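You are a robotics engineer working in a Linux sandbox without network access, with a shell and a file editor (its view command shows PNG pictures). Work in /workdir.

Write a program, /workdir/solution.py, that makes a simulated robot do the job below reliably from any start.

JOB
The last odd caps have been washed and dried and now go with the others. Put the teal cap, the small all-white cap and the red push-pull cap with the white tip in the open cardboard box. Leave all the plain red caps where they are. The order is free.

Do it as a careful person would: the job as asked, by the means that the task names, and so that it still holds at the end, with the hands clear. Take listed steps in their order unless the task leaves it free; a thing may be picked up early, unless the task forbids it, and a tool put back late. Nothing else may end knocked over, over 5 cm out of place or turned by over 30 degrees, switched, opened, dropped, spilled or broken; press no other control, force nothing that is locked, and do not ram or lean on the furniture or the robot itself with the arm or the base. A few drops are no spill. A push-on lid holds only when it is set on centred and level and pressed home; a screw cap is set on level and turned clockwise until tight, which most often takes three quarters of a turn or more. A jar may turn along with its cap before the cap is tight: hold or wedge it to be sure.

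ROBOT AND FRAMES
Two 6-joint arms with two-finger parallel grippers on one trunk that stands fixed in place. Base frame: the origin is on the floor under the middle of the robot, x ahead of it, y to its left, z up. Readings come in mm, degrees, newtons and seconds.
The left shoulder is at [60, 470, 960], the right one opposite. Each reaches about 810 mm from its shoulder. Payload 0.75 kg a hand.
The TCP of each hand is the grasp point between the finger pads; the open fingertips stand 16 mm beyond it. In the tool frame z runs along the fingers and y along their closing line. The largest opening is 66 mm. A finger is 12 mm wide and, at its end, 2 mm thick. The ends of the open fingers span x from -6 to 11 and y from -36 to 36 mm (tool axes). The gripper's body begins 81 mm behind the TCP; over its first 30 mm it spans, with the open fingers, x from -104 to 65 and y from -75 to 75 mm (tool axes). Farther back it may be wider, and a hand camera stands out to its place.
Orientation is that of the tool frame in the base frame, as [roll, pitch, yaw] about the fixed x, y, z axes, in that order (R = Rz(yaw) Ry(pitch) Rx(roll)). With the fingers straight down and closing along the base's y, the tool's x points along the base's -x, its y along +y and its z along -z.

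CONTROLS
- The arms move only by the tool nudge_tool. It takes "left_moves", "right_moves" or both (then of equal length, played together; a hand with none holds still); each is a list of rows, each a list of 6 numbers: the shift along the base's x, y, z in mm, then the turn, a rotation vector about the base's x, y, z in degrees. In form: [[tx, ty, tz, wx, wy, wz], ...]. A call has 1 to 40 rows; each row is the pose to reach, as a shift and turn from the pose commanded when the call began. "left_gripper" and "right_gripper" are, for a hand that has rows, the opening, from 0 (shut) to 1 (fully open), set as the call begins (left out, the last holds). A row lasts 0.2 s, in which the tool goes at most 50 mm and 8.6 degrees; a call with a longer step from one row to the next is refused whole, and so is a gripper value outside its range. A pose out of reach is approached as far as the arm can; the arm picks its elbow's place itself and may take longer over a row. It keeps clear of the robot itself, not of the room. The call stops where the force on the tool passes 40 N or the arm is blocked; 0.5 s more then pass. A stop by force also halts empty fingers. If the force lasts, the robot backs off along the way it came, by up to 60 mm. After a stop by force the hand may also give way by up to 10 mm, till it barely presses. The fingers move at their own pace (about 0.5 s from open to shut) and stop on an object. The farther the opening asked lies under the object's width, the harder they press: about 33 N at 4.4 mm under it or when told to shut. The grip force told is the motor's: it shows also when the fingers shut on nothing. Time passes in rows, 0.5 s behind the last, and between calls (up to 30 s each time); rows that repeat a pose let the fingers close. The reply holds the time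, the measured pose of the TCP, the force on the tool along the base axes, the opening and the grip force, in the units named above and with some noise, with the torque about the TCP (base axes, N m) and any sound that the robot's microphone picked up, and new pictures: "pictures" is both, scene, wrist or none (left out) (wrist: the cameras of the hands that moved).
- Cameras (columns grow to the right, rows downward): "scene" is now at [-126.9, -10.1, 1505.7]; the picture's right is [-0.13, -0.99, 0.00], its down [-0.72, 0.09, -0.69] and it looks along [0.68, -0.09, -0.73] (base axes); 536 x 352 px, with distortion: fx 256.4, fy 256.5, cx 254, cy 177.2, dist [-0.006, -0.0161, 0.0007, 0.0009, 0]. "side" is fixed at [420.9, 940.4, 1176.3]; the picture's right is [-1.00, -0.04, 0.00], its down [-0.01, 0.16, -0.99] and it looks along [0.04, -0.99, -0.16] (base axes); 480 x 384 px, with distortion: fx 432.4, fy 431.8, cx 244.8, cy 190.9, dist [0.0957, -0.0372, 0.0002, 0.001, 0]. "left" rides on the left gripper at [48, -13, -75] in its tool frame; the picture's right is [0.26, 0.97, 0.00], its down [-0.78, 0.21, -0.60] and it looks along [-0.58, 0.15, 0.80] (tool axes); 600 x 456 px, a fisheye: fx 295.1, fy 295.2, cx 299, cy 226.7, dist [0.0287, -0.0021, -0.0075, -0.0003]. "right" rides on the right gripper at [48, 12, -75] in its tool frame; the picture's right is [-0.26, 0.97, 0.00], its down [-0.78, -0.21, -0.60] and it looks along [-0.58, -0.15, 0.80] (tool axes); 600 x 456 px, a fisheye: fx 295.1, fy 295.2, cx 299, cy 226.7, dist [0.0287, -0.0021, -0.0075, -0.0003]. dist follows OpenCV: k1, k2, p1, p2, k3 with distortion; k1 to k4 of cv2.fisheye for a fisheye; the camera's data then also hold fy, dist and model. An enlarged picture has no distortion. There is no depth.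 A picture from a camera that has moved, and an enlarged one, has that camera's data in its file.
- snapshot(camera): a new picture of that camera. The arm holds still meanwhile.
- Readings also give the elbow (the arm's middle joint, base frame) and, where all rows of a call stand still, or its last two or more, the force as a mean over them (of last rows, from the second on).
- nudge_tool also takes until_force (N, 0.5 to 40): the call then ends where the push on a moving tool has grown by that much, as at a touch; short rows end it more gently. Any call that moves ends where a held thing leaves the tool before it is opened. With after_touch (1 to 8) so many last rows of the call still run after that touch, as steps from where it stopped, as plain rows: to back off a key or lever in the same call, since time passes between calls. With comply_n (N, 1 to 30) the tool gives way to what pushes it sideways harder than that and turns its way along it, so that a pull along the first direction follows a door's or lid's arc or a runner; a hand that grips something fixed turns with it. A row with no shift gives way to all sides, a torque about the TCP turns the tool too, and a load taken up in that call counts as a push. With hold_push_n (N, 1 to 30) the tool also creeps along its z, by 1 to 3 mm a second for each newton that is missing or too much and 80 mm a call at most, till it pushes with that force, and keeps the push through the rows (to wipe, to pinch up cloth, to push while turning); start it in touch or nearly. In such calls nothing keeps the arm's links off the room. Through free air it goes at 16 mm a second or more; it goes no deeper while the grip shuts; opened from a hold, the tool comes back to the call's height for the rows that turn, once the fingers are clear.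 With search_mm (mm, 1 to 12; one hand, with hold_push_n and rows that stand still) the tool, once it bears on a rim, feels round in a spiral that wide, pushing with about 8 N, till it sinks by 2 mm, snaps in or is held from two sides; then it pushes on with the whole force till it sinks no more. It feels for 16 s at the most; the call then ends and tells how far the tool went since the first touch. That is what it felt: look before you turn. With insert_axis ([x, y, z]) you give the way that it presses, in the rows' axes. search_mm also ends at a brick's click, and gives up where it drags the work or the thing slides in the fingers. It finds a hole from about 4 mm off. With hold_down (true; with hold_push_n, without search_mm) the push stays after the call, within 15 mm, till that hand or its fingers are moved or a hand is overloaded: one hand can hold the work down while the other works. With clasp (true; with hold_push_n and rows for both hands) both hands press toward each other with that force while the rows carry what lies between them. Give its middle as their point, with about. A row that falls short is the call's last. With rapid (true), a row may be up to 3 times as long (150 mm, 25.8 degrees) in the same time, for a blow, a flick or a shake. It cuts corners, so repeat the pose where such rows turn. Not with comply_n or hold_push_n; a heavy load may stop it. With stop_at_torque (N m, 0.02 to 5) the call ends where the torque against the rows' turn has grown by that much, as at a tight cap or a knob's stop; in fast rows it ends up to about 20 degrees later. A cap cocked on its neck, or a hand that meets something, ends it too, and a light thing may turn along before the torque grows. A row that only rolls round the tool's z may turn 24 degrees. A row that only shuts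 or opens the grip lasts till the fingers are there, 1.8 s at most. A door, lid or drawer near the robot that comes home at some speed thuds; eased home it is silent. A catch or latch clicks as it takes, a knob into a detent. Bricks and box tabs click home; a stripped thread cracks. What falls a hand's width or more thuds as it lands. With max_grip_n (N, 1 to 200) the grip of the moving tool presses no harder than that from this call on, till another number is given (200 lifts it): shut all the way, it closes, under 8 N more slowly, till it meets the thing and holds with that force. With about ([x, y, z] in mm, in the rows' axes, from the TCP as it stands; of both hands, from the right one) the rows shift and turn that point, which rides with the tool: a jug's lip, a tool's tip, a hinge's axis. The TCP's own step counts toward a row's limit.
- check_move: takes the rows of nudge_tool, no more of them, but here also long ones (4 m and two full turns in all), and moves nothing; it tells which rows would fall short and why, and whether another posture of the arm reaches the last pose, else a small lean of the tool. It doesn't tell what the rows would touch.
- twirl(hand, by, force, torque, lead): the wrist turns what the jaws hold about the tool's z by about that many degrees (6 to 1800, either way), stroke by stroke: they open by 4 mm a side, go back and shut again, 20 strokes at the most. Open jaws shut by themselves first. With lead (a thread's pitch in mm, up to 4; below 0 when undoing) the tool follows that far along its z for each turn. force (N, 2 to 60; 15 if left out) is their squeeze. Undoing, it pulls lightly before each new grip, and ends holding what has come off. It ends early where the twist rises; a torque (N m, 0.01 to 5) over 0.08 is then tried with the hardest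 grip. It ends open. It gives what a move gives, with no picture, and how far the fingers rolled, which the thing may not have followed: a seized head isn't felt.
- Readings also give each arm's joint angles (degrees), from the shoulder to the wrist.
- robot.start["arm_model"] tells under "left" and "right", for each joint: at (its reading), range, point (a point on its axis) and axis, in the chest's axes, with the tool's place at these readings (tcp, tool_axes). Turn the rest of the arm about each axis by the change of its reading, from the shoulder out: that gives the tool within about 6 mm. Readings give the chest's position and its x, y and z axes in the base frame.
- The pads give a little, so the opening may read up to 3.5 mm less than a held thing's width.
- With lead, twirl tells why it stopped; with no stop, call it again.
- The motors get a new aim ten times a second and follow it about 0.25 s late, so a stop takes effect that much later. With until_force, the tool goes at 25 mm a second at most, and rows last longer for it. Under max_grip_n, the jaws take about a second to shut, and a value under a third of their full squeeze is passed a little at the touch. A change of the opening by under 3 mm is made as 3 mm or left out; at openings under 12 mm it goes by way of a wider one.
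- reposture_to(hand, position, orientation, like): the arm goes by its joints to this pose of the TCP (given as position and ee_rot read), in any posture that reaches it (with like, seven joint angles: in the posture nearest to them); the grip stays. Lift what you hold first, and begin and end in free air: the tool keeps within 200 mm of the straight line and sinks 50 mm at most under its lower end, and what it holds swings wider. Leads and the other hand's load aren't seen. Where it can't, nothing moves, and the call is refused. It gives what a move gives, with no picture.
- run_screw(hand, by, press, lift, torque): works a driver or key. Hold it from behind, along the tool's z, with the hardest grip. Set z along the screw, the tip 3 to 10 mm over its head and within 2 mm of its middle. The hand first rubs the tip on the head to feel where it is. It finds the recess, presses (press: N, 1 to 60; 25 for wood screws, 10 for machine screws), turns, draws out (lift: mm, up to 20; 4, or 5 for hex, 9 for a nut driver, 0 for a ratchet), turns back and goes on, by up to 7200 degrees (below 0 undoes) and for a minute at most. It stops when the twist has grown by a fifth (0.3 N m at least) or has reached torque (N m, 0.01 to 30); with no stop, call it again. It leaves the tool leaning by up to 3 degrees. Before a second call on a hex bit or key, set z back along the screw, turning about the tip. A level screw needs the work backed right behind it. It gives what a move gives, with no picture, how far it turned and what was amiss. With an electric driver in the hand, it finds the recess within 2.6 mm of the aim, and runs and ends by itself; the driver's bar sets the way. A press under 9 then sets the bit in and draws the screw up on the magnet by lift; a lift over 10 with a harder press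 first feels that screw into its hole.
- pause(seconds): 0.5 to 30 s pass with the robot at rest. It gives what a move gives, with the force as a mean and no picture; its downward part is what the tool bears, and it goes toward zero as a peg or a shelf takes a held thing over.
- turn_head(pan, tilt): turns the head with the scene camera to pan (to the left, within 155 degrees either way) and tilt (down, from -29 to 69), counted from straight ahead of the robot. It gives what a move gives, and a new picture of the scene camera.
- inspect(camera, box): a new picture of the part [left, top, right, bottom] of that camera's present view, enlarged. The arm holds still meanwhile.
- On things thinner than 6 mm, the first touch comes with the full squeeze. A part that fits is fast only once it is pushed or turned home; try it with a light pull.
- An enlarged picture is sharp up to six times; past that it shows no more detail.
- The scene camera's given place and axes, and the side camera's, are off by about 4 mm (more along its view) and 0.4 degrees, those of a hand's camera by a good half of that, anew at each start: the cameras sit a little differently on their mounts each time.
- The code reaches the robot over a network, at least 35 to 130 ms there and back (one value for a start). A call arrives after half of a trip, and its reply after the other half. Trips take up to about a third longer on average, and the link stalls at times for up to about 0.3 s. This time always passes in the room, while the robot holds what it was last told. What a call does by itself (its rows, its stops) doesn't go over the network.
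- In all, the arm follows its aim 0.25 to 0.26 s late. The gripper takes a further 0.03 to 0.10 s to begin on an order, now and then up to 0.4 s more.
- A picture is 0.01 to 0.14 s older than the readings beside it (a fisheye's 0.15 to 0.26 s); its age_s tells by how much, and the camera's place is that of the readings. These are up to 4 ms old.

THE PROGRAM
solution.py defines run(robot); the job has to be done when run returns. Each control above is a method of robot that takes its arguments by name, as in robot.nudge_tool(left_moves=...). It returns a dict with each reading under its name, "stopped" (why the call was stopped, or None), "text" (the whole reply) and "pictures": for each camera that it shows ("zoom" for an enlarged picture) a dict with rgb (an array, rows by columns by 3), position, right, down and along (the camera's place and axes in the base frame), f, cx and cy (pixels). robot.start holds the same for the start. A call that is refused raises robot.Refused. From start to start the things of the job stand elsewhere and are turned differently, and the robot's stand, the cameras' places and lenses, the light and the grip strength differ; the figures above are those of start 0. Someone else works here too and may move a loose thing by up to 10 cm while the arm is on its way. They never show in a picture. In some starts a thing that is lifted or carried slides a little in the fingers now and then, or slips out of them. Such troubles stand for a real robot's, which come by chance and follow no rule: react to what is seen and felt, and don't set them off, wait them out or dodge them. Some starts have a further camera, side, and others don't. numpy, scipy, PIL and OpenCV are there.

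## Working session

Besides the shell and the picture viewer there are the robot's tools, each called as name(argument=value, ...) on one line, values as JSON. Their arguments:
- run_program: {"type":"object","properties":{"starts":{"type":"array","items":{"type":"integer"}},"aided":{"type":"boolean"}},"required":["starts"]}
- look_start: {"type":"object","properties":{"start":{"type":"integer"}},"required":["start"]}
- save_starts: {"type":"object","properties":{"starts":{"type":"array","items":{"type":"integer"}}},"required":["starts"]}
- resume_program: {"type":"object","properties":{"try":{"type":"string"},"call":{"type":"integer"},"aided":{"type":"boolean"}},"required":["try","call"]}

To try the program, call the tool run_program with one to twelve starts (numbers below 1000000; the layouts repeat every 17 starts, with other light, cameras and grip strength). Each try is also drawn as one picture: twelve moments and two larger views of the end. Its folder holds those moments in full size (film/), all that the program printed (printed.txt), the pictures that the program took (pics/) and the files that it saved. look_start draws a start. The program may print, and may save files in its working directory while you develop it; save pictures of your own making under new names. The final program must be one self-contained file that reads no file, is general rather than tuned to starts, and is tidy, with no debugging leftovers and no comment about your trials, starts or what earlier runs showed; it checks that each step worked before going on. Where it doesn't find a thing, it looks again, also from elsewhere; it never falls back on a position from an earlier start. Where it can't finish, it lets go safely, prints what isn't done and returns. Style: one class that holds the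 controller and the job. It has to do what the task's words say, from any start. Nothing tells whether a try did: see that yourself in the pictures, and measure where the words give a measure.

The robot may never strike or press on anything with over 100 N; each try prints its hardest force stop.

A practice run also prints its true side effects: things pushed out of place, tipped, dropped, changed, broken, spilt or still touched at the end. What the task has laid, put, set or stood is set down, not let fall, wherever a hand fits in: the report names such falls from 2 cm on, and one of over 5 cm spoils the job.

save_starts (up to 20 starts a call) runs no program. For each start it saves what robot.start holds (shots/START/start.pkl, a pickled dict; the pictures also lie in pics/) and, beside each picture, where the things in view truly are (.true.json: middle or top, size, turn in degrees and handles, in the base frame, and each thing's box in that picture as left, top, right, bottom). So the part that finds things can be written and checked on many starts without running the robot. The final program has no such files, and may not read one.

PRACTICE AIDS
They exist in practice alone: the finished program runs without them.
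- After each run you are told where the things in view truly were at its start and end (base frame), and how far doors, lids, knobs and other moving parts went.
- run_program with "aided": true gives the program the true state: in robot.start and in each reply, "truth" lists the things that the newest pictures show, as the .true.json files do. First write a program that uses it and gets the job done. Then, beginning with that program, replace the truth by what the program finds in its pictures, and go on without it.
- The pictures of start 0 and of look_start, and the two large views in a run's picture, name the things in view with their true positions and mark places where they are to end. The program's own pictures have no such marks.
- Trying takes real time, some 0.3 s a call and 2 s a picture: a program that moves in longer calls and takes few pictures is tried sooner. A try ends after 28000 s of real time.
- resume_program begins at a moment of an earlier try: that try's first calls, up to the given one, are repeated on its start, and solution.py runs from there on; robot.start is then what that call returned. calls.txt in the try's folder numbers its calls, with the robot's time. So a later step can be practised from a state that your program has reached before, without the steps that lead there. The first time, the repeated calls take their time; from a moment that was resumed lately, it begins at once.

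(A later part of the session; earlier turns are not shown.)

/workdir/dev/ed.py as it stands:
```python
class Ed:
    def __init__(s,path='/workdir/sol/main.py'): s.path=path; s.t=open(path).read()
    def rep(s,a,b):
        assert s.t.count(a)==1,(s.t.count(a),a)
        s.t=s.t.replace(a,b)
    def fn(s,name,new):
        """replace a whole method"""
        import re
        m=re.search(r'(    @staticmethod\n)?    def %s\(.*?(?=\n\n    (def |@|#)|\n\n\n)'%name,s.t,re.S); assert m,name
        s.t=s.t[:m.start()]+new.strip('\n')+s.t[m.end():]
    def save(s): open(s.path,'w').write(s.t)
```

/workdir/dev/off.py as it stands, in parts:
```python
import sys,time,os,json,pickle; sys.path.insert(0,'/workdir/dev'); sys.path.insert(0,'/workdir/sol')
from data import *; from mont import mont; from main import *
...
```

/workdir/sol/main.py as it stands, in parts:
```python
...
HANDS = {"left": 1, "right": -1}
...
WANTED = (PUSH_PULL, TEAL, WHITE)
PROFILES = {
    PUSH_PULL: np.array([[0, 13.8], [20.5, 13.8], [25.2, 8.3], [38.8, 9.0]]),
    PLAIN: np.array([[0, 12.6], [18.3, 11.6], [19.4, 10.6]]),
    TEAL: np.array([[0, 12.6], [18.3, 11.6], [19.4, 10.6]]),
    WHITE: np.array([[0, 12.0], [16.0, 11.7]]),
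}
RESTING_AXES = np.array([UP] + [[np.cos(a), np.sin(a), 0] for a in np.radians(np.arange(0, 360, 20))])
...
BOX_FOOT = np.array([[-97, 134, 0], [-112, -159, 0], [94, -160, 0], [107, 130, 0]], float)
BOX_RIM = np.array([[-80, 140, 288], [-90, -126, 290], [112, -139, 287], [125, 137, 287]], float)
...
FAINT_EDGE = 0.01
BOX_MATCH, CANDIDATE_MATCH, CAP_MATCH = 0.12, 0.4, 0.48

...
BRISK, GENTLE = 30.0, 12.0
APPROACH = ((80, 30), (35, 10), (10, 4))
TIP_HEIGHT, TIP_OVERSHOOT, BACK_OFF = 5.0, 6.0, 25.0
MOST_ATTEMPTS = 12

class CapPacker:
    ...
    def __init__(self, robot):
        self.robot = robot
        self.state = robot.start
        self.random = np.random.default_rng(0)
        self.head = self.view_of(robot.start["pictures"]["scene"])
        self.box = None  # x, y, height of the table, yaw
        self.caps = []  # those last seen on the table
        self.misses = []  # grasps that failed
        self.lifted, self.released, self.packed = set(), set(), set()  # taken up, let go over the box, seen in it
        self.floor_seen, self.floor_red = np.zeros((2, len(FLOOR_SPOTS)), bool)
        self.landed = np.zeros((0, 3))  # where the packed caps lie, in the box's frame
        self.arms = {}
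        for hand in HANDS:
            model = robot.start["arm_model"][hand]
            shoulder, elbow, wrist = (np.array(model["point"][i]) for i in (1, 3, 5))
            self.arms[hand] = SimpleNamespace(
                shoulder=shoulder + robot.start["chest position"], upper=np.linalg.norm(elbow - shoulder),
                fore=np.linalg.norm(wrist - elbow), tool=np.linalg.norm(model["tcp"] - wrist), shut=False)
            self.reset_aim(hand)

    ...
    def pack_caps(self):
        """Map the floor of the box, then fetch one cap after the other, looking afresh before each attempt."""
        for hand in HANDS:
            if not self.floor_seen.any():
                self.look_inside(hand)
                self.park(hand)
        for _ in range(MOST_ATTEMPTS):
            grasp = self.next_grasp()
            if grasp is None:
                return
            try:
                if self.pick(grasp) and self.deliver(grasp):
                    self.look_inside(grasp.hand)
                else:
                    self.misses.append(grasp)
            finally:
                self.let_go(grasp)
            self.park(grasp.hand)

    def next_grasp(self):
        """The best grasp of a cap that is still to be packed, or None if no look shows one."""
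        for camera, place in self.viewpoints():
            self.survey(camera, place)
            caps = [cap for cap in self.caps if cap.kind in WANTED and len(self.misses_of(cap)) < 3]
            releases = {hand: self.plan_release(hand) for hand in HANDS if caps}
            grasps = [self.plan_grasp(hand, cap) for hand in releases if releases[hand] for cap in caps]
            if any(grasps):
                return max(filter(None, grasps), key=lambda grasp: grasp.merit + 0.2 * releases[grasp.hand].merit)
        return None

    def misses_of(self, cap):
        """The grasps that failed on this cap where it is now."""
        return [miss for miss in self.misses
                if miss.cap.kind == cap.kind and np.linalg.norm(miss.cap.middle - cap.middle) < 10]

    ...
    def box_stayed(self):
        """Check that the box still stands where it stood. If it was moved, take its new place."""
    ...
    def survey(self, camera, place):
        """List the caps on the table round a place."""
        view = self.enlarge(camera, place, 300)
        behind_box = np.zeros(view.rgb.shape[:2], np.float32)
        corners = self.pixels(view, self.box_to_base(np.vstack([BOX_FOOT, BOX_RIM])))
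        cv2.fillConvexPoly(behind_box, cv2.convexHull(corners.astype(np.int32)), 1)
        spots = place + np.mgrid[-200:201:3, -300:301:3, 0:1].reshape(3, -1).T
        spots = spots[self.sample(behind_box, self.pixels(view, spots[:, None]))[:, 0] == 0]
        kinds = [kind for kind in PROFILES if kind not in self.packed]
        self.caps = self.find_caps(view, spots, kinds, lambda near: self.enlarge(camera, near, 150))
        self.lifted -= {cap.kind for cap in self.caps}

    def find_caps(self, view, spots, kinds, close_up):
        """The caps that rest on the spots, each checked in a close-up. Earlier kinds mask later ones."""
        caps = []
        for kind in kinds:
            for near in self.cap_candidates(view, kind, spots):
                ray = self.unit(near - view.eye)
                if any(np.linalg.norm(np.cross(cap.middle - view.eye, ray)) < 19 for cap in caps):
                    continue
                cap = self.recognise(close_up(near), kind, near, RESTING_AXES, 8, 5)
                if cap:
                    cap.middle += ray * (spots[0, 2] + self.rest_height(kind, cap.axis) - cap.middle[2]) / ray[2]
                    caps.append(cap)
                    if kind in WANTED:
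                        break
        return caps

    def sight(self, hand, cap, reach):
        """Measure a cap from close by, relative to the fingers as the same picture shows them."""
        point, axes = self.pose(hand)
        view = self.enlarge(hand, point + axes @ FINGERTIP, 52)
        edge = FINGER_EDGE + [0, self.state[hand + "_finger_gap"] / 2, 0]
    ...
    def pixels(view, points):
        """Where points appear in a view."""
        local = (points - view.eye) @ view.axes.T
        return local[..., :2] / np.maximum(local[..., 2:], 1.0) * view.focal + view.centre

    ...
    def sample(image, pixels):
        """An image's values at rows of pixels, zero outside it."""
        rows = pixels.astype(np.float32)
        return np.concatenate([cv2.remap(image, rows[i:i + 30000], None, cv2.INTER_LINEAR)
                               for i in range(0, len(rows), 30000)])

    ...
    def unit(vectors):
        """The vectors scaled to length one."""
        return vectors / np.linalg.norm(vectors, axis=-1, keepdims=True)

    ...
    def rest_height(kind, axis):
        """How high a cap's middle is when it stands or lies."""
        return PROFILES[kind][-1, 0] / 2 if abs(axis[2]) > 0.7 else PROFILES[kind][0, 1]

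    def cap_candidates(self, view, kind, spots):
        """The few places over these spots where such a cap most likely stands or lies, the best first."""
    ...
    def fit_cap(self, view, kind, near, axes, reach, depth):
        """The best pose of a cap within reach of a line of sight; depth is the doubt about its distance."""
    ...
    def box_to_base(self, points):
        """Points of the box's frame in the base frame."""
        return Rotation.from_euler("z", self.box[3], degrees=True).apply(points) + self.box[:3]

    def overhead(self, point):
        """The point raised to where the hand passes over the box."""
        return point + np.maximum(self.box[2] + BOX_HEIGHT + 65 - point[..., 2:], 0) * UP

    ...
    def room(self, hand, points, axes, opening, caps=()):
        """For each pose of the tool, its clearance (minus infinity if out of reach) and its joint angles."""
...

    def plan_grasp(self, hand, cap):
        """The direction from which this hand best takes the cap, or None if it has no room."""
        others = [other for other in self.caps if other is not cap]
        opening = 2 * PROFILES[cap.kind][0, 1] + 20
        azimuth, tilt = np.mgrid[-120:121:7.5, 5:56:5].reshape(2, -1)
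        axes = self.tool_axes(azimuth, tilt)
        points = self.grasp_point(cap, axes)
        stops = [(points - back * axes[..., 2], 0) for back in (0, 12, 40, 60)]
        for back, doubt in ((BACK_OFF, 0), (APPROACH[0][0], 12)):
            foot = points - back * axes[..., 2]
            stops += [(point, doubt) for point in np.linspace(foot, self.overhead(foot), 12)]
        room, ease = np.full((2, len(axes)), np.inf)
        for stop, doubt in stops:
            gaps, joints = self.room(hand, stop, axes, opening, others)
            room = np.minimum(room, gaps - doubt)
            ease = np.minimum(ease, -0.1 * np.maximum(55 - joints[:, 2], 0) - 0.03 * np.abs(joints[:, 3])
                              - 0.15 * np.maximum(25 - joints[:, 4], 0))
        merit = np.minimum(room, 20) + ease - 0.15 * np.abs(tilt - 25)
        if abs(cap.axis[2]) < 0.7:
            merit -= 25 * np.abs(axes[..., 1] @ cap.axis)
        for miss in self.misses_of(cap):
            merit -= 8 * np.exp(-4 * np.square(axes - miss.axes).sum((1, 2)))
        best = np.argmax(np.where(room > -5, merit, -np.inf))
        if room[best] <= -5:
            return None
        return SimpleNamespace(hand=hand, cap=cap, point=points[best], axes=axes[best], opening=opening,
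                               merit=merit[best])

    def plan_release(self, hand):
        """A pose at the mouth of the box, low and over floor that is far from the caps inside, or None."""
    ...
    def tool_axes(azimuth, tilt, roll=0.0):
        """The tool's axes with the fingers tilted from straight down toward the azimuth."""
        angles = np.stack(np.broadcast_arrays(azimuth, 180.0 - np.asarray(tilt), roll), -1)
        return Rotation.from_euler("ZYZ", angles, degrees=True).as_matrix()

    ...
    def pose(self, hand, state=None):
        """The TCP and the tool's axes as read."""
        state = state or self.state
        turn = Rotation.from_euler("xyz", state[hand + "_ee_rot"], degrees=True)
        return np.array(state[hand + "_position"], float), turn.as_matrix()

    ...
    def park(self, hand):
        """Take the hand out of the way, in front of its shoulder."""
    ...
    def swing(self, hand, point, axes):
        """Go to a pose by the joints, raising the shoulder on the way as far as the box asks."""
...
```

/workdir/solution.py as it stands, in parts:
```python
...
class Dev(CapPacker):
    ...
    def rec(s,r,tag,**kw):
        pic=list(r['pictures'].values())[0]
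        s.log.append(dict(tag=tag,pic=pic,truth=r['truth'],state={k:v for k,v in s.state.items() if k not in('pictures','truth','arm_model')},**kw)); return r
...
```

```bash
cd /workdir && cat > dev/tail.py <<'E'


import pickle, time
np.set_printoptions(precision=1, suppress=True, linewidth=190)
def angles(R): return round(np.degrees(np.arctan2(R[1,2],R[0,2]))), round(np.degrees(np.arccos(-R[2,2])))
class Dev(CapPacker):
    log = []
    def t(s): return f"[{s.state['time']:.0f}]"
    def enlarge(s, camera, point, radius):
        view = super().enlarge(camera, point, radius)
        view.rec = dict(cam=camera, radius=radius, rgb=view.rgb.astype(np.uint8), eye=view.eye.copy(), axes=view.axes.copy(), focal=view.focal, centre=view.centre, fits=[], box=None if s.box is None else s.box.copy(),
                        state={k: v for k, v in s.state.items() if k not in ('pictures', 'arm_model')})
        s.log.append(view.rec); return view
    def recognise(s, view, kind, near, axes, reach, depth):
        cap = s.fit_cap(view, kind, near, axes, reach, depth)
        got = super().recognise(view, kind, near, axes, reach, depth)
        cap = got or cap
        view.rec['fits'].append(dict(kind=kind, middle=cap.middle.copy(), axis=cap.axis, match=cap.match, ok=bool(got), eye=view.eye.copy(), axes=view.axes.copy(), near=near.copy()))
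        if view.rec['radius'] == 52:
            R = s.pose(view.rec['cam'])[1]
            print(f'    sight reach {reach} match {cap.match:.2f} ok={bool(got)} d(tool)', (cap.middle - near) @ R, 'axis', (cap.axis * 57.3).round(), 'mount', (view.rec['eye'] - view.eye) @ R)
        else:
            print(f'    {view.rec["cam"]} {kind} {cap.middle} match {cap.match:.2f} z{cap.axis[2]:.1f} ok={bool(got)}')
        return got
    def measure_box(s, poses, rise):
        b, m = super().measure_box(poses, rise); print(s.t(), 'box', b, round(m, 3)); return b, m
    def pick(s, g):
        print(s.t(), 'PICK', g.cap.kind, g.cap.middle, g.hand, angles(g.axes), round(g.merit, 1))
        ok = super().pick(g); print(s.t(), '  picked', ok, 'gap', s.state[g.hand + '_finger_gap'], 'err', s.pose(g.hand)[0] - g.point, 'F', np.array(s.state[g.hand + '_ft_force'])); return ok
    def deliver(s, g):
        ok = super().deliver(g); print(s.t(), '  delivered', ok, s.pose(g.hand)[0] - s.box[:3], angles(s.pose(g.hand)[1]), s.state.get('heard')); return ok
    def look_inside(s, hand):
        print(s.t(), 'look inside', hand); super().look_inside(hand); print('    packed', s.packed)
    def play(s, hand, aims, **o):
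        ok = super().play(hand, aims, **o); F = np.linalg.norm(s.state[hand + '_ft_force'])
        if not ok or F > 33: print(s.t(), '  STOP' if not ok else '  high force', round(F), s.state['stopped'], s.pose(hand)[0], s.state[hand + '_finger_gap'], s.state.get('heard'))
        return ok
    def slide(s, hand, point, axes, step=BRISK, within=10.0):
        ok = super().slide(hand, point, axes, step, within)
        if not ok: print(s.t(), '  slide failed', s.pose(hand)[0] - point, within)
        return ok
def run(robot):
    d = Dev(robot)
    try:
        d.run()
        d.packed = set(); print('-- extra survey'); d.survey('scene', d.box_to_base([-170, -40, 0]))
    finally: pickle.dump(d.log, open('log.pkl', 'wb'))
E
cat sol/main.py dev/tail.py > solution.py
```

```text
(no output)
```

run_program(starts=[0,1], aided=true)

```text
start 0: the program ran to its end; ended at 163 s after 95 calls; force stops 0; side effects: none; picture: runs/009_start0/film.png
truly, at the start (base frame, mm): brown bottle cap middle [430.0, 90.0, 728.0], turned -180.0 degrees; cardboard box middle [601.0, 5.0, 867.0], turned 180.0 degrees; washed bottle cap middle [392.0, -48.0, 730.0], turned -135.0 degrees; push-pull cap middle [447.0, -105.0, 739.0], turned -162.0 degrees
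truly, at the end (base frame, mm): brown bottle cap middle [617.0, 46.0, 732.0], turned -65.0 degrees; cardboard box middle [601.0, 5.0, 867.0], turned 180.0 degrees; washed bottle cap middle [543.0, 122.0, 734.0], turned -115.0 degrees; push-pull cap middle [614.0, 96.0, 738.0], turned -48.0 degrees
truly, parts that move: marked box flap turns from 75 (shut) to 170 (open) degrees: -0 at the start, -0 to -0 on the way, -0 at the end; front box flap turns from 75 (shut) to 170 (open) degrees: -0 at the start, -0 to -0 on the way, -0 at the end; outer box flap turns from 250 (shut) to 0 (open) degrees: -0 at the start, -0 to -0 on the way, -0 at the end; back box flap turns from 75 (shut) to 170 (open) degrees: -0 at the start, -0 to -0 on the way, -0 at the end; green bucket handle turns from 0 (shut) to 256 (open) degrees: -0 at the start, -0 to -0 on the way, -0 at the end; white bucket handle turns from 0 (shut) to 256 (open) degrees: -0 at the start, -0 to -0 on the way, -0 at the end
4 12.7] match 0.87 z1.0 ok=True
    packed {'all-white cap'}
[64] box [603.1   6.1 722.3   0.3] 0.176
    scene push-pull cap [ 449.2 -106.8  741.9] match 0.76 z1.0 ok=True
    scene plain red cap [ 483.  -272.3  734.5] match 0.87 z1.0 ok=True
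    scene teal cap [395.  -50.  731.1] match 0.86 z1.0 ok=True
[64] PICK teal cap [394.4 -50.  732. ] left (-60, 30) 16.8
[75] box [603.3   5.8 722.3   0.2] 0.157
    sight reach 30 match 0.87 ok=True d(tool) [-3.4 -4.9  3.8] axis [-0. -1. 57.] mount [ 3.1  0.4 -4.8]
    sight reach 10 match 0.85 ok=True d(tool) [ 1.5 -0.8 -0.8] axis [-1. -1. 57.] mount [ 3.2  0.1 -4.9]
    sight reach 4 match 0.85 ok=True d(tool) [ 0.6 -0.4 -0.6] axis [-1. -1. 57.] mount [ 3.3  0.5 -4.8]
[86]   picked True gap 23.5 err [0.2 0.1 0. ] F [-8.7 13.7  6.5]
[95] box [603.3   6.  722.3   0.3] 0.17
[100]   delivered True [-23.   73.4 338.2] (-37, 46) thud
[100] look inside left
    left teal cap [-66.5 114.5  14.7] match 0.82 z1.0 ok=True
    left all-white cap [ 8.6 37.3 12.4] match 0.87 z1.0 ok=True
    packed {'teal cap', 'all-white cap'}
[115] box [603.2   6.1 722.3   0.3] 0.178
    scene push-pull cap [ 449.2 -106.8  742. ] match 0.76 z1.0 ok=True
    scene plain red cap [ 483.2 -272.4  734.4] match 0.87 z1.0 ok=True
[115] PICK push-pull cap [ 449.4 -106.8  741.7] right (-15, 40) 16.0
[124] box [603.6   6.5 722.3   0.6] 0.154
    sight reach 30 match 0.83 ok=True d(tool) [0.9 3.5 1.3] axis [-1. -2. 57.] mount [ 0.  -0.5  0.2]
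    sight reach 10 match 0.86 ok=True d(tool) [ 0.5  0.2 -0.7] axis [-2. -2. 57.] mount [ 0.2 -1.   0.1]
    sight reach 4 match 0.85 ok=True d(tool) [ 0.5 -0.2  0.4] axis [-2. -2. 57.] mount [ 0.1 -0.8 -0.7]
[135]   picked True gap 26.6 err [ 0.3  0.4 -0.3] F [ -8.7 -11.7   6. ]
[144] box [603.3   6.4 722.3   0.5] 0.138
[146]   delivered True [-32.2  54.2 372.8] (46, 76) thud
[146] look inside right
    right push-pull cap [10.6 88.8 16. ] match 0.74 z-0.0 ok=True
    right all-white cap [14.6 39.6 11.2] match 0.82 z1.0 ok=True
    packed {'push-pull cap', 'teal cap', 'all-white cap'}
[160] box [603.4   6.2 722.3   0.4] 0.177
    scene plain red cap [ 485.5 -273.5  731.6] match 0.86 z1.0 ok=True
The push-pull cap is in the box.
The teal cap is in the box.
The all-white cap is in the box.
-- extra survey
    scene push-pull cap [ 483.9 -264.6  736.4] match 0.44 z-0.0 ok=False
    scene plain red cap [ 485.3 -273.5  731.6] match 0.86 z1.0 ok=True
    scene all-white cap [327.  128.3 733.5] match 0.53 z-0.0 ok=True

start 1: the program ran to its end; ended at 173 s after 96 calls; force stops 0; side effects: none; picture: runs/009_start1/film.png
truly, at the start (base frame, mm): brown bottle cap middle [380.0, 90.0, 728.0], turned 180.0 degrees; cardboard box middle [551.0, 5.0, 867.0], turned 180.0 degrees; washed bottle cap middle [362.0, -133.0, 730.0], turned -175.0 degrees; push-pull cap middle [383.0, -77.0, 739.0], turned 64.0 degrees; back box flap middle [564.0, -105.0, 962.0], turned to -0.0 degrees (shut 75.0, open 170.0); marked box flap middle [474.0, 19.0, 955.0], turned to -0.0 degrees (shut 75.0, open 170.0)
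truly, at the end (base frame, mm): brown bottle cap middle [640.0, 8.0, 732.0], turned 3.0 degrees; cardboard box middle [551.0, 5.0, 867.0], turned 180.0 degrees; washed bottle cap middle [476.0, -1.0, 737.0], turned -40.0 degrees; push-pull cap middle [620.0, 9.0, 745.0], turned 99.0 degrees
truly, parts that move: back box flap turns from 75 (shut) to 170 (open) degrees: -0 at the start, -0 to -0 on the way, -0 at the end; marked box flap turns from 75 (shut) to 170 (open) degrees: -0 at the start, -0 to -0 on the way, -0 at the end; outer box flap turns from 250 (shut) to 0 (open) degrees: -0 at the start, -0 to -0 on the way, -0 at the end; front box flap turns from 75 (shut) to 170 (open) degrees: -0 at the start, -0 to -0 on the way, -0 at the end; green bucket handle turns from 0 (shut) to 256 (open) degrees: -0 at the start, -0 to -0 on the way, -0 at the end
ud
[53] look inside left
    left all-white cap [66.4 16.5 11. ] match 0.87 z1.0 ok=True
    packed {'all-white cap'}
[69] box [551.5  -1.4 721.7  -0.3] 0.164
    scene push-pull cap [382.8 -85.1 741.2] match 0.76 z1.0 ok=True
    scene plain red cap [ 431.  -279.1  732.2] match 0.87 z1.0 ok=True
    scene teal cap [ 362.4 -141.6  731.9] match 0.86 z1.0 ok=True
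[69] PICK push-pull cap [382.8 -85.1 741.1] left (-53, 35) 15.8
[81] box [551.5  -1.6 721.7  -0.4] 0.117
    sight reach 30 match 0.79 ok=True d(tool) [12.9 16.   3.3] axis [ 0. -2. 57.] mount [ 0.2  0.4 -2. ]
    sight reach 10 match 0.79 ok=True d(tool) [-1.6 -2.4  2.6] axis [ 1. -3. 57.] mount [ 0.2  0.3 -2.1]
    sight reach 4 match 0.82 ok=True d(tool) [-1.2 -0.5 -1.2] axis [ 1. -2. 57.] mount [-0.2  0.3 -1.5]
[92]   picked True gap 26.9 err [0.7 1.  0.7] F [-6.5 14.8  6.7]
[102] box [551.5  -1.3 721.7  -0.3] 0.156
[106]   delivered True [ 15.8  66.6 323.3] (-39, 45) thud, thud
[106] look inside left
    left push-pull cap [66.8  4.6 14.4] match 0.50 z0.1 ok=True
    packed {'all-white cap', 'push-pull cap'}
[122] box [551.6  -1.4 721.7  -0.4] 0.164
    scene plain red cap [ 430.8 -278.9  732.5] match 0.87 z1.0 ok=True
    scene teal cap [ 362.6 -141.7  731.6] match 0.86 z1.0 ok=True
[122] PICK teal cap [ 362.7 -141.7  731.4] right (-45, 25) 18.4
[132] box [551.6  -1.3 721.7  -0.2] 0.145
    sight reach 30 match 0.89 ok=True d(tool) [ 6.3  4.4 -2.2] axis [-1.  1. 57.] mount [ 0.9 -1.4 -3.4]
    sight reach 10 match 0.86 ok=True d(tool) [-0.3  0.   0.5] axis [-1.  2. 57.] mount [ 1.2 -1.  -2.7]
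    sight reach 4 match 0.85 ok=True d(tool) [-0.3 -0.1  0.9] axis [-1.  1. 57.] mount [ 1.  -1.4 -3.1]
[143]   picked True gap 24.1 err [ 0.4 -2.1 -1.8] F [-0.4  1.7  4.7]
[153] box [551.4  -1.2 721.7  -0.2] 0.124
[156]   delivered True [-24.3  68.2 361.4] (34, 68) thud
[156] look inside right
    right push-pull cap [64.5  3.3 17.6] match 0.54 z0.1 ok=True
    right teal cap [-79.9  -8.   17.4] match 0.79 z0.1 ok=True
    packed {'teal cap', 'all-white cap', 'push-pull cap'}
[170] box [551.6  -1.4 721.7  -0.3] 0.165
    scene plain red cap [ 430.7 -278.9  732.7] match 0.87 z1.0 ok=True
The push-pull cap is in the box.
The teal cap is in the box.
The all-white cap is in the box.
-- extra survey
    scene push-pull cap [ 434.5 -272.5  731.2] match 0.45 z-0.0 ok=False
    scene plain red cap [ 430.8 -278.9  732.5] match 0.87 z1.0 ok=True
    scene all-white cap [485.  146.4 734.3] match 0.51 z-0.1 ok=True
```

```bash
cd /workdir && ls runs && wc -l sol/main.py && head -30 runs/009_start0/printed.txt && head -30 runs/009_start1/printed.txt
```

```text
002_start0
003_start0
004_start0
005_start0
006_start0
006_start13
006_start4
007_start3
007_start9
008_start1
008_start10
008_start11
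008_start12
008_start14
008_start15
008_start16
008_start2
008_start5
008_start6
008_start7
008_start8
009_start0
009_start1
824 sol/main.py
[0] box [603.4   6.2 722.3   0.5] 0.171
[0] look inside left
    packed set()
[14] box [603.3   6.2 722.3   0.4] 0.176
    scene push-pull cap [ 449.8 -106.9  741.1] match 0.76 z1.0 ok=True
    scene plain red cap [ 485.5 -273.4  731.6] match 0.85 z1.0 ok=True
    scene teal cap [393.9 -50.1 732.8] match 0.86 z1.0 ok=True
    scene all-white cap [431.4  88.4 729.4] match 0.67 z1.0 ok=True
[14] PICK all-white cap [430.7  88.2 730.3] left (0, 30) 17.9
[26] box [603.6   5.8 722.3   0.2] 0.161
    sight reach 30 match 0.67 ok=True d(tool) [ 6.  -9.   0.5] axis [-0. -2. 57.] mount [ 3.2  0.5 -5.6]
    sight reach 10 match 0.61 ok=True d(tool) [ 1.3  0.6 -1.1] axis [ 1. -2. 57.] mount [ 3.1  0.4 -6.4]
    sight reach 4 match 0.63 ok=True d(tool) [-1.1  1.3  1. ] axis [-1.  1. 57.] mount [ 3.   0.6 -5.3]
[37]   picked True gap 22.6 err [ 0.7 -0.2  0.8] F [-6.4  7.8  5.4]
[46] box [603.3   6.2 722.3   0.4] 0.167
[49]   delivered True [-21.6  73.3 334.8] (-37, 45) thud
[49] look inside left
    left all-white cap [ 8.4 37.4 12.7] match 0.87 z1.0 ok=True
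    packed {'all-white cap'}
[64] box [603.1   6.1 722.3   0.3] 0.176
    scene push-pull cap [ 449.2 -106.8  741.9] match 0.76 z1.0 ok=True
    scene plain red cap [ 483.  -272.3  734.5] match 0.87 z1.0 ok=True
    scene teal cap [395.  -50.  731.1] match 0.86 z1.0 ok=True
[64] PICK teal cap [394.4 -50.  732. ] left (-60, 30) 16.8
[75] box [603.3   5.8 722.3   0.2] 0.157
    sight reach 30 match 0.87 ok=True d(tool) [-3.4 -4.9  3.8] axis [-0. -1. 57.] mount [ 3.1  0.4 -4.8]
    sight reach 10 match 0.85 ok=True d(tool) [ 1.5 -0.8 -0.8] axis [-1. -1. 57.] mount [ 3.2  0.1 -4.9]
    sight reach 4 match 0.85 ok=True d(tool) [ 0.6 -0.4 -0.6] axis [-1. -1. 57.] mount [ 3.3  0.5 -4.8]
[86]   picked True gap 23.5 err [0.2 0.1 0. ] F [-8.7 13.7  6.5]
[95] box [603.3   6.  722.3   0.3] 0.17
[4] box [551.6  -1.3 721.7  -0.4] 0.16
[4] look inside left
    packed set()
[18] box [551.6  -1.4 721.7  -0.4] 0.165
    scene push-pull cap [382.8 -85.1 741.4] match 0.76 z1.0 ok=True
    scene plain red cap [ 431.  -279.   732.2] match 0.87 z1.0 ok=True
    scene teal cap [ 362.4 -141.5  731.8] match 0.86 z1.0 ok=True
    scene all-white cap [380.2  81.8 729.4] match 0.71 z1.0 ok=True
[18] PICK all-white cap [380.   81.8 729.7] left (8, 30) 17.9
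[29] box [551.7  -1.7 721.7  -0.4] 0.132
    sight reach 30 match 0.59 ok=True d(tool) [-12.   17.6   4.4] axis [ 2. -3. 57.] mount [ 0.8  1.2 -2.6]
    sight reach 10 match 0.63 ok=True d(tool) [ 0.2 -2.6  1.5] axis [ 1. -2. 57.] mount [ 0.4  0.6 -2.8]
    sight reach 4 match 0.60 ok=True d(tool) [ 0.1 -0.6  1.2] axis [-0. -1. 57.] mount [ 0.5  0.3 -2.8]
[40]   picked True gap 22.8 err [ 1.  -1.4 -0.3] F [-2.8  2.9  4.5]
[48] box [551.4  -1.2 721.7  -0.2] 0.158
[53]   delivered True [ 13.7  66.3 318.9] (-39, 45) thud
[53] look inside left
    left all-white cap [66.4 16.5 11. ] match 0.87 z1.0 ok=True
    packed {'all-white cap'}
[69] box [551.5  -1.4 721.7  -0.3] 0.164
    scene push-pull cap [382.8 -85.1 741.2] match 0.76 z1.0 ok=True
    scene plain red cap [ 431.  -279.1  732.2] match 0.87 z1.0 ok=True
    scene teal cap [ 362.4 -141.6  731.9] match 0.86 z1.0 ok=True
[69] PICK push-pull cap [382.8 -85.1 741.1] left (-53, 35) 15.8
[81] box [551.5  -1.6 721.7  -0.4] 0.117
    sight reach 30 match 0.79 ok=True d(tool) [12.9 16.   3.3] axis [ 0. -2. 57.] mount [ 0.2  0.4 -2. ]
    sight reach 10 match 0.79 ok=True d(tool) [-1.6 -2.4  2.6] axis [ 1. -3. 57.] mount [ 0.2  0.3 -2.1]
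    sight reach 4 match 0.82 ok=True d(tool) [-1.2 -0.5 -1.2] axis [ 1. -2. 57.] mount [-0.2  0.3 -1.5]
[92]   picked True gap 26.9 err [0.7 1.  0.7] F [-6.5 14.8  6.7]
[102] box [551.5  -1.3 721.7  -0.3] 0.156
```

View /workdir/runs/009_start1/film.png

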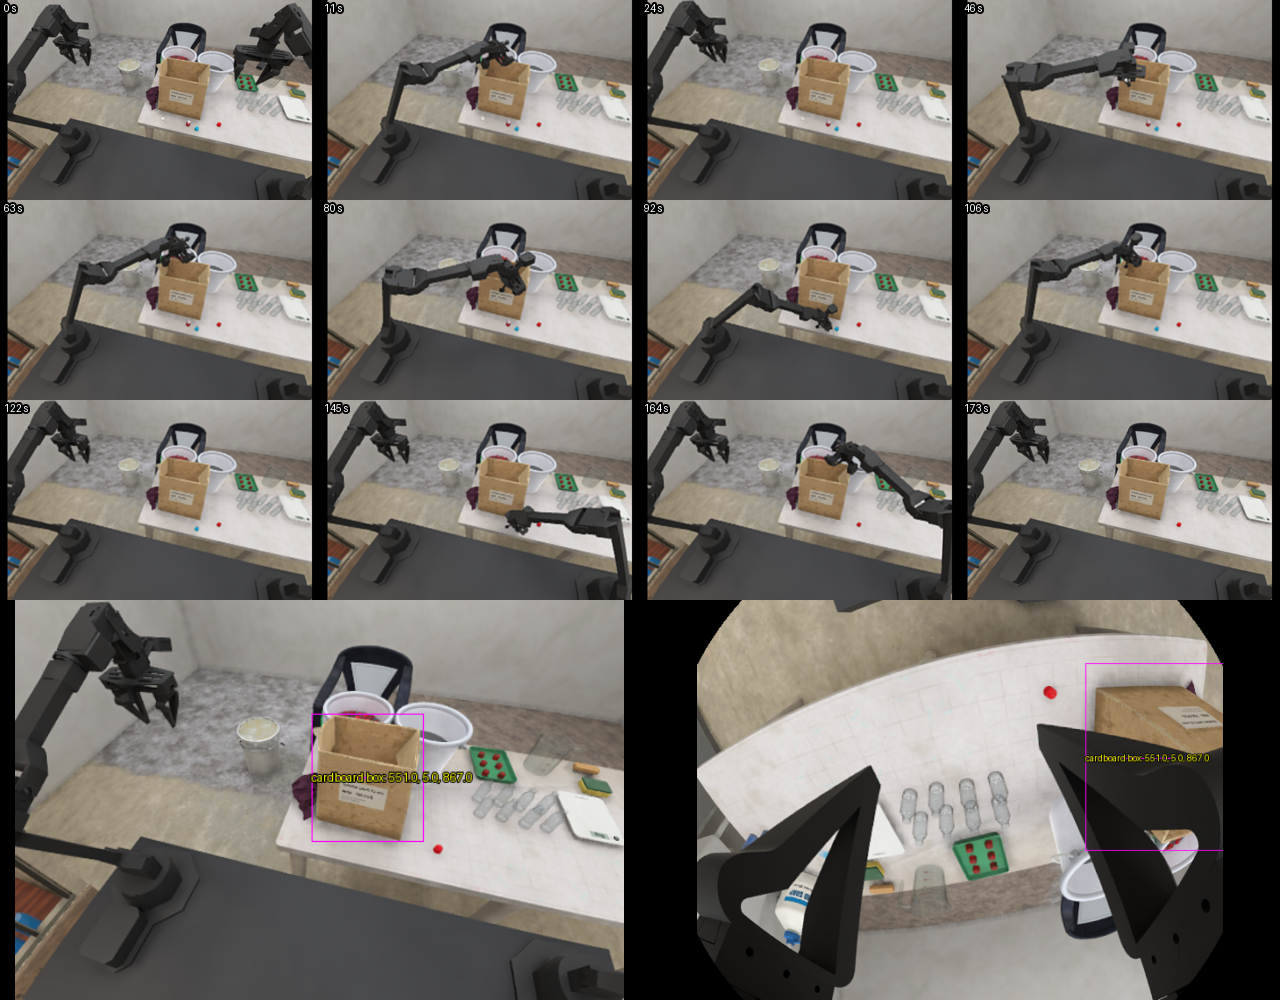

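```bash
cd /workdir && python - <<'E'
import sys; sys.path.insert(0,'/workdir/dev')
from ed import Ed
e=Ed()
e.fn('next_grasp','''
    def next_grasp(self):
        """The best grasp of a cap that is still to be packed, or None if no look shows one."""
        for caps in self.searches():
            wanted = [cap for cap in caps if cap.kind in WANTED]
            releases = {hand: self.plan_release(hand) for hand in HANDS if wanted}
            grasps = [self.plan_grasp(hand, cap, caps) for hand in releases if releases[hand] for cap in wanted]
            if any(grasps):
                return max(filter(None, grasps), key=lambda grasp: grasp.merit + 0.2 * releases[grasp.hand].merit
                           - 200 * max(SURE_MATCH - grasp.cap.match, 0))
        return None
''')
e.fn('misses_of','''
    def misses_at(self, kind, place):
        """The grasps that failed on such a cap at this place."""
        return [miss for miss in self.misses if miss.cap.kind == kind and np.linalg.norm(miss.cap.middle - place) < 12]
''')
e.fn('viewpoints','''
    def searches(self):
        """Yield the caps in front of the box; then, while one is missing, those seen farther out and by the hands."""
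        self.box_stayed()
        yield self.survey("scene", [-170, -40, 0])
        for hand in HANDS:
            if self.lifted - self.packed:
                self.look_inside(hand)
                self.park(hand)
        if (self.packed | self.released).issuperset(WANTED):
            return
        for side in HANDS.values():
            yield self.survey("scene", [-130, 280 * side, 0])
        for hand, side in HANDS.items():
            post = self.overhead(self.box_to_base([-200, 280 * side, 0]))
            there = self.swing(hand, post, self.tool_axes(-20 * side, 15))
            caps = self.survey(hand, [-80, 200 * side, 0]) if there else []
            self.park(hand)
            yield caps
''')
e.fn('survey','''
    def survey(self, camera, offset):
        """The caps on the table round a place that is given in the box's frame."""
        place = self.box_to_base(offset)
        view = self.enlarge(camera, place, 300)
        behind_box = np.zeros(view.rgb.shape[:2], np.float32)
        corners = self.pixels(view, self.box_to_base(np.vstack([BOX_FOOT, BOX_RIM])))
        cv2.fillConvexPoly(behind_box, cv2.convexHull(corners.astype(np.int32)), 1)
        spots = place + np.mgrid[-200:201:3, -300:301:3, 0:1].reshape(3, -1).T
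        spots = spots[self.sample(behind_box, self.pixels(view, spots[:, None]))[:, 0] == 0]
        kinds = [kind for kind in PROFILES if kind not in self.packed]
        caps = self.find_caps(view, spots, kinds, lambda near: self.enlarge(camera, near, 150))
        self.lifted -= {cap.kind for cap in caps if cap.match > SURE_MATCH}
        return caps
''')
e.fn('find_caps','''
    def find_caps(self, view, spots, kinds, close_up):
        """The best cap of each wanted kind, and any plain ones, on these spots. Earlier kinds mask later ones."""
        caps = []
        for kind in kinds:
            found = []
            for near in self.cap_candidates(view, kind, spots):
                ray = self.unit(near - view.eye)
                masked = any(np.linalg.norm(np.cross(cap.middle - view.eye, ray)) < 19 for cap in caps)
                if masked or len(self.misses_at(kind, near)) >= MOST_MISSES:
                    continue
                cap = self.recognise(close_up(near), kind, near, RESTING_AXES, 8, 5)
                if cap:
                    cap.middle += ray * (spots[0, 2] + self.rest_height(kind, cap.axis) - cap.middle[2]) / ray[2]
                    found.append(cap)
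                    if kind in WANTED and cap.match > SURE_MATCH:
                        break
            caps += sorted(found, key=lambda cap: cap.match)[-1:] if kind in WANTED else found
        return caps
''')
e.rep("BOX_MATCH, CANDIDATE_MATCH, CAP_MATCH = 0.12, 0.4, 0.48","BOX_MATCH, CANDIDATE_MATCH, CAP_MATCH, SURE_MATCH = 0.11, 0.4, 0.48, 0.63")
e.rep("MOST_ATTEMPTS = 12","MOST_ATTEMPTS, MOST_MISSES = 16, 4")
e.rep("APPROACH = ((80, 30), (35, 10), (10, 4))","APPROACH = ((80, 36), (35, 10), (10, 4))")
e.rep("        self.caps = []  # those last seen on the table\n","")
e.rep('''    def plan_grasp(self, hand, cap):
        """The direction from which this hand best takes the cap, or None if it has no room."""
        others = [other for other in self.caps if other is not cap]''','''    def plan_grasp(self, hand, cap, caps):
        """The direction from which this hand best takes one of the caps, or None if it has no room."""
        others = [other for other in caps if other is not cap]''')
e.rep("for miss in self.misses_of(cap):","for miss in self.misses_at(cap.kind, cap.middle):")
e.rep('''            grasp = self.next_grasp()
            if grasp is None:''','''            grasp = None if self.packed.issuperset(WANTED) else self.next_grasp()
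            if grasp is None:''')
e.save()
t=open('/workdir/dev/tail.py').read()
t=t.replace("        d.packed = set(); print('-- extra survey'); d.survey('scene', d.box_to_base([-170, -40, 0]))\n","")
t=t.replace("        cap = s.fit_cap(view, kind, near, axes, reach, depth)\n        got = super().recognise(view, kind, near, axes, reach, depth)\n        cap = got or cap\n","        got = super().recognise(view, kind, near, axes, reach, depth)\n        cap = got or s.fit_cap(view, kind, near, axes, reach, depth)\n")
# keep the tool's reply short: the full log goes to a file
t=t.replace("import pickle, time\n","import pickle, time, builtins\n_f=open('full.txt','w')\ndef print(*a):\n    builtins.print(*a,file=_f); _f.flush()\n    s=' '.join(map(str,a))\n    if any(k in s for k in ('STOP','failed','picked False','delivered False','Not done','not seen','refused','not found')): builtins.print(s)\n")
open('/workdir/dev/tail.py','w').write(t)
E
cat sol/main.py dev/tail.py > solution.py; python -c "import ast;ast.parse(open('solution.py').read())"
```

```text
(no output)
```

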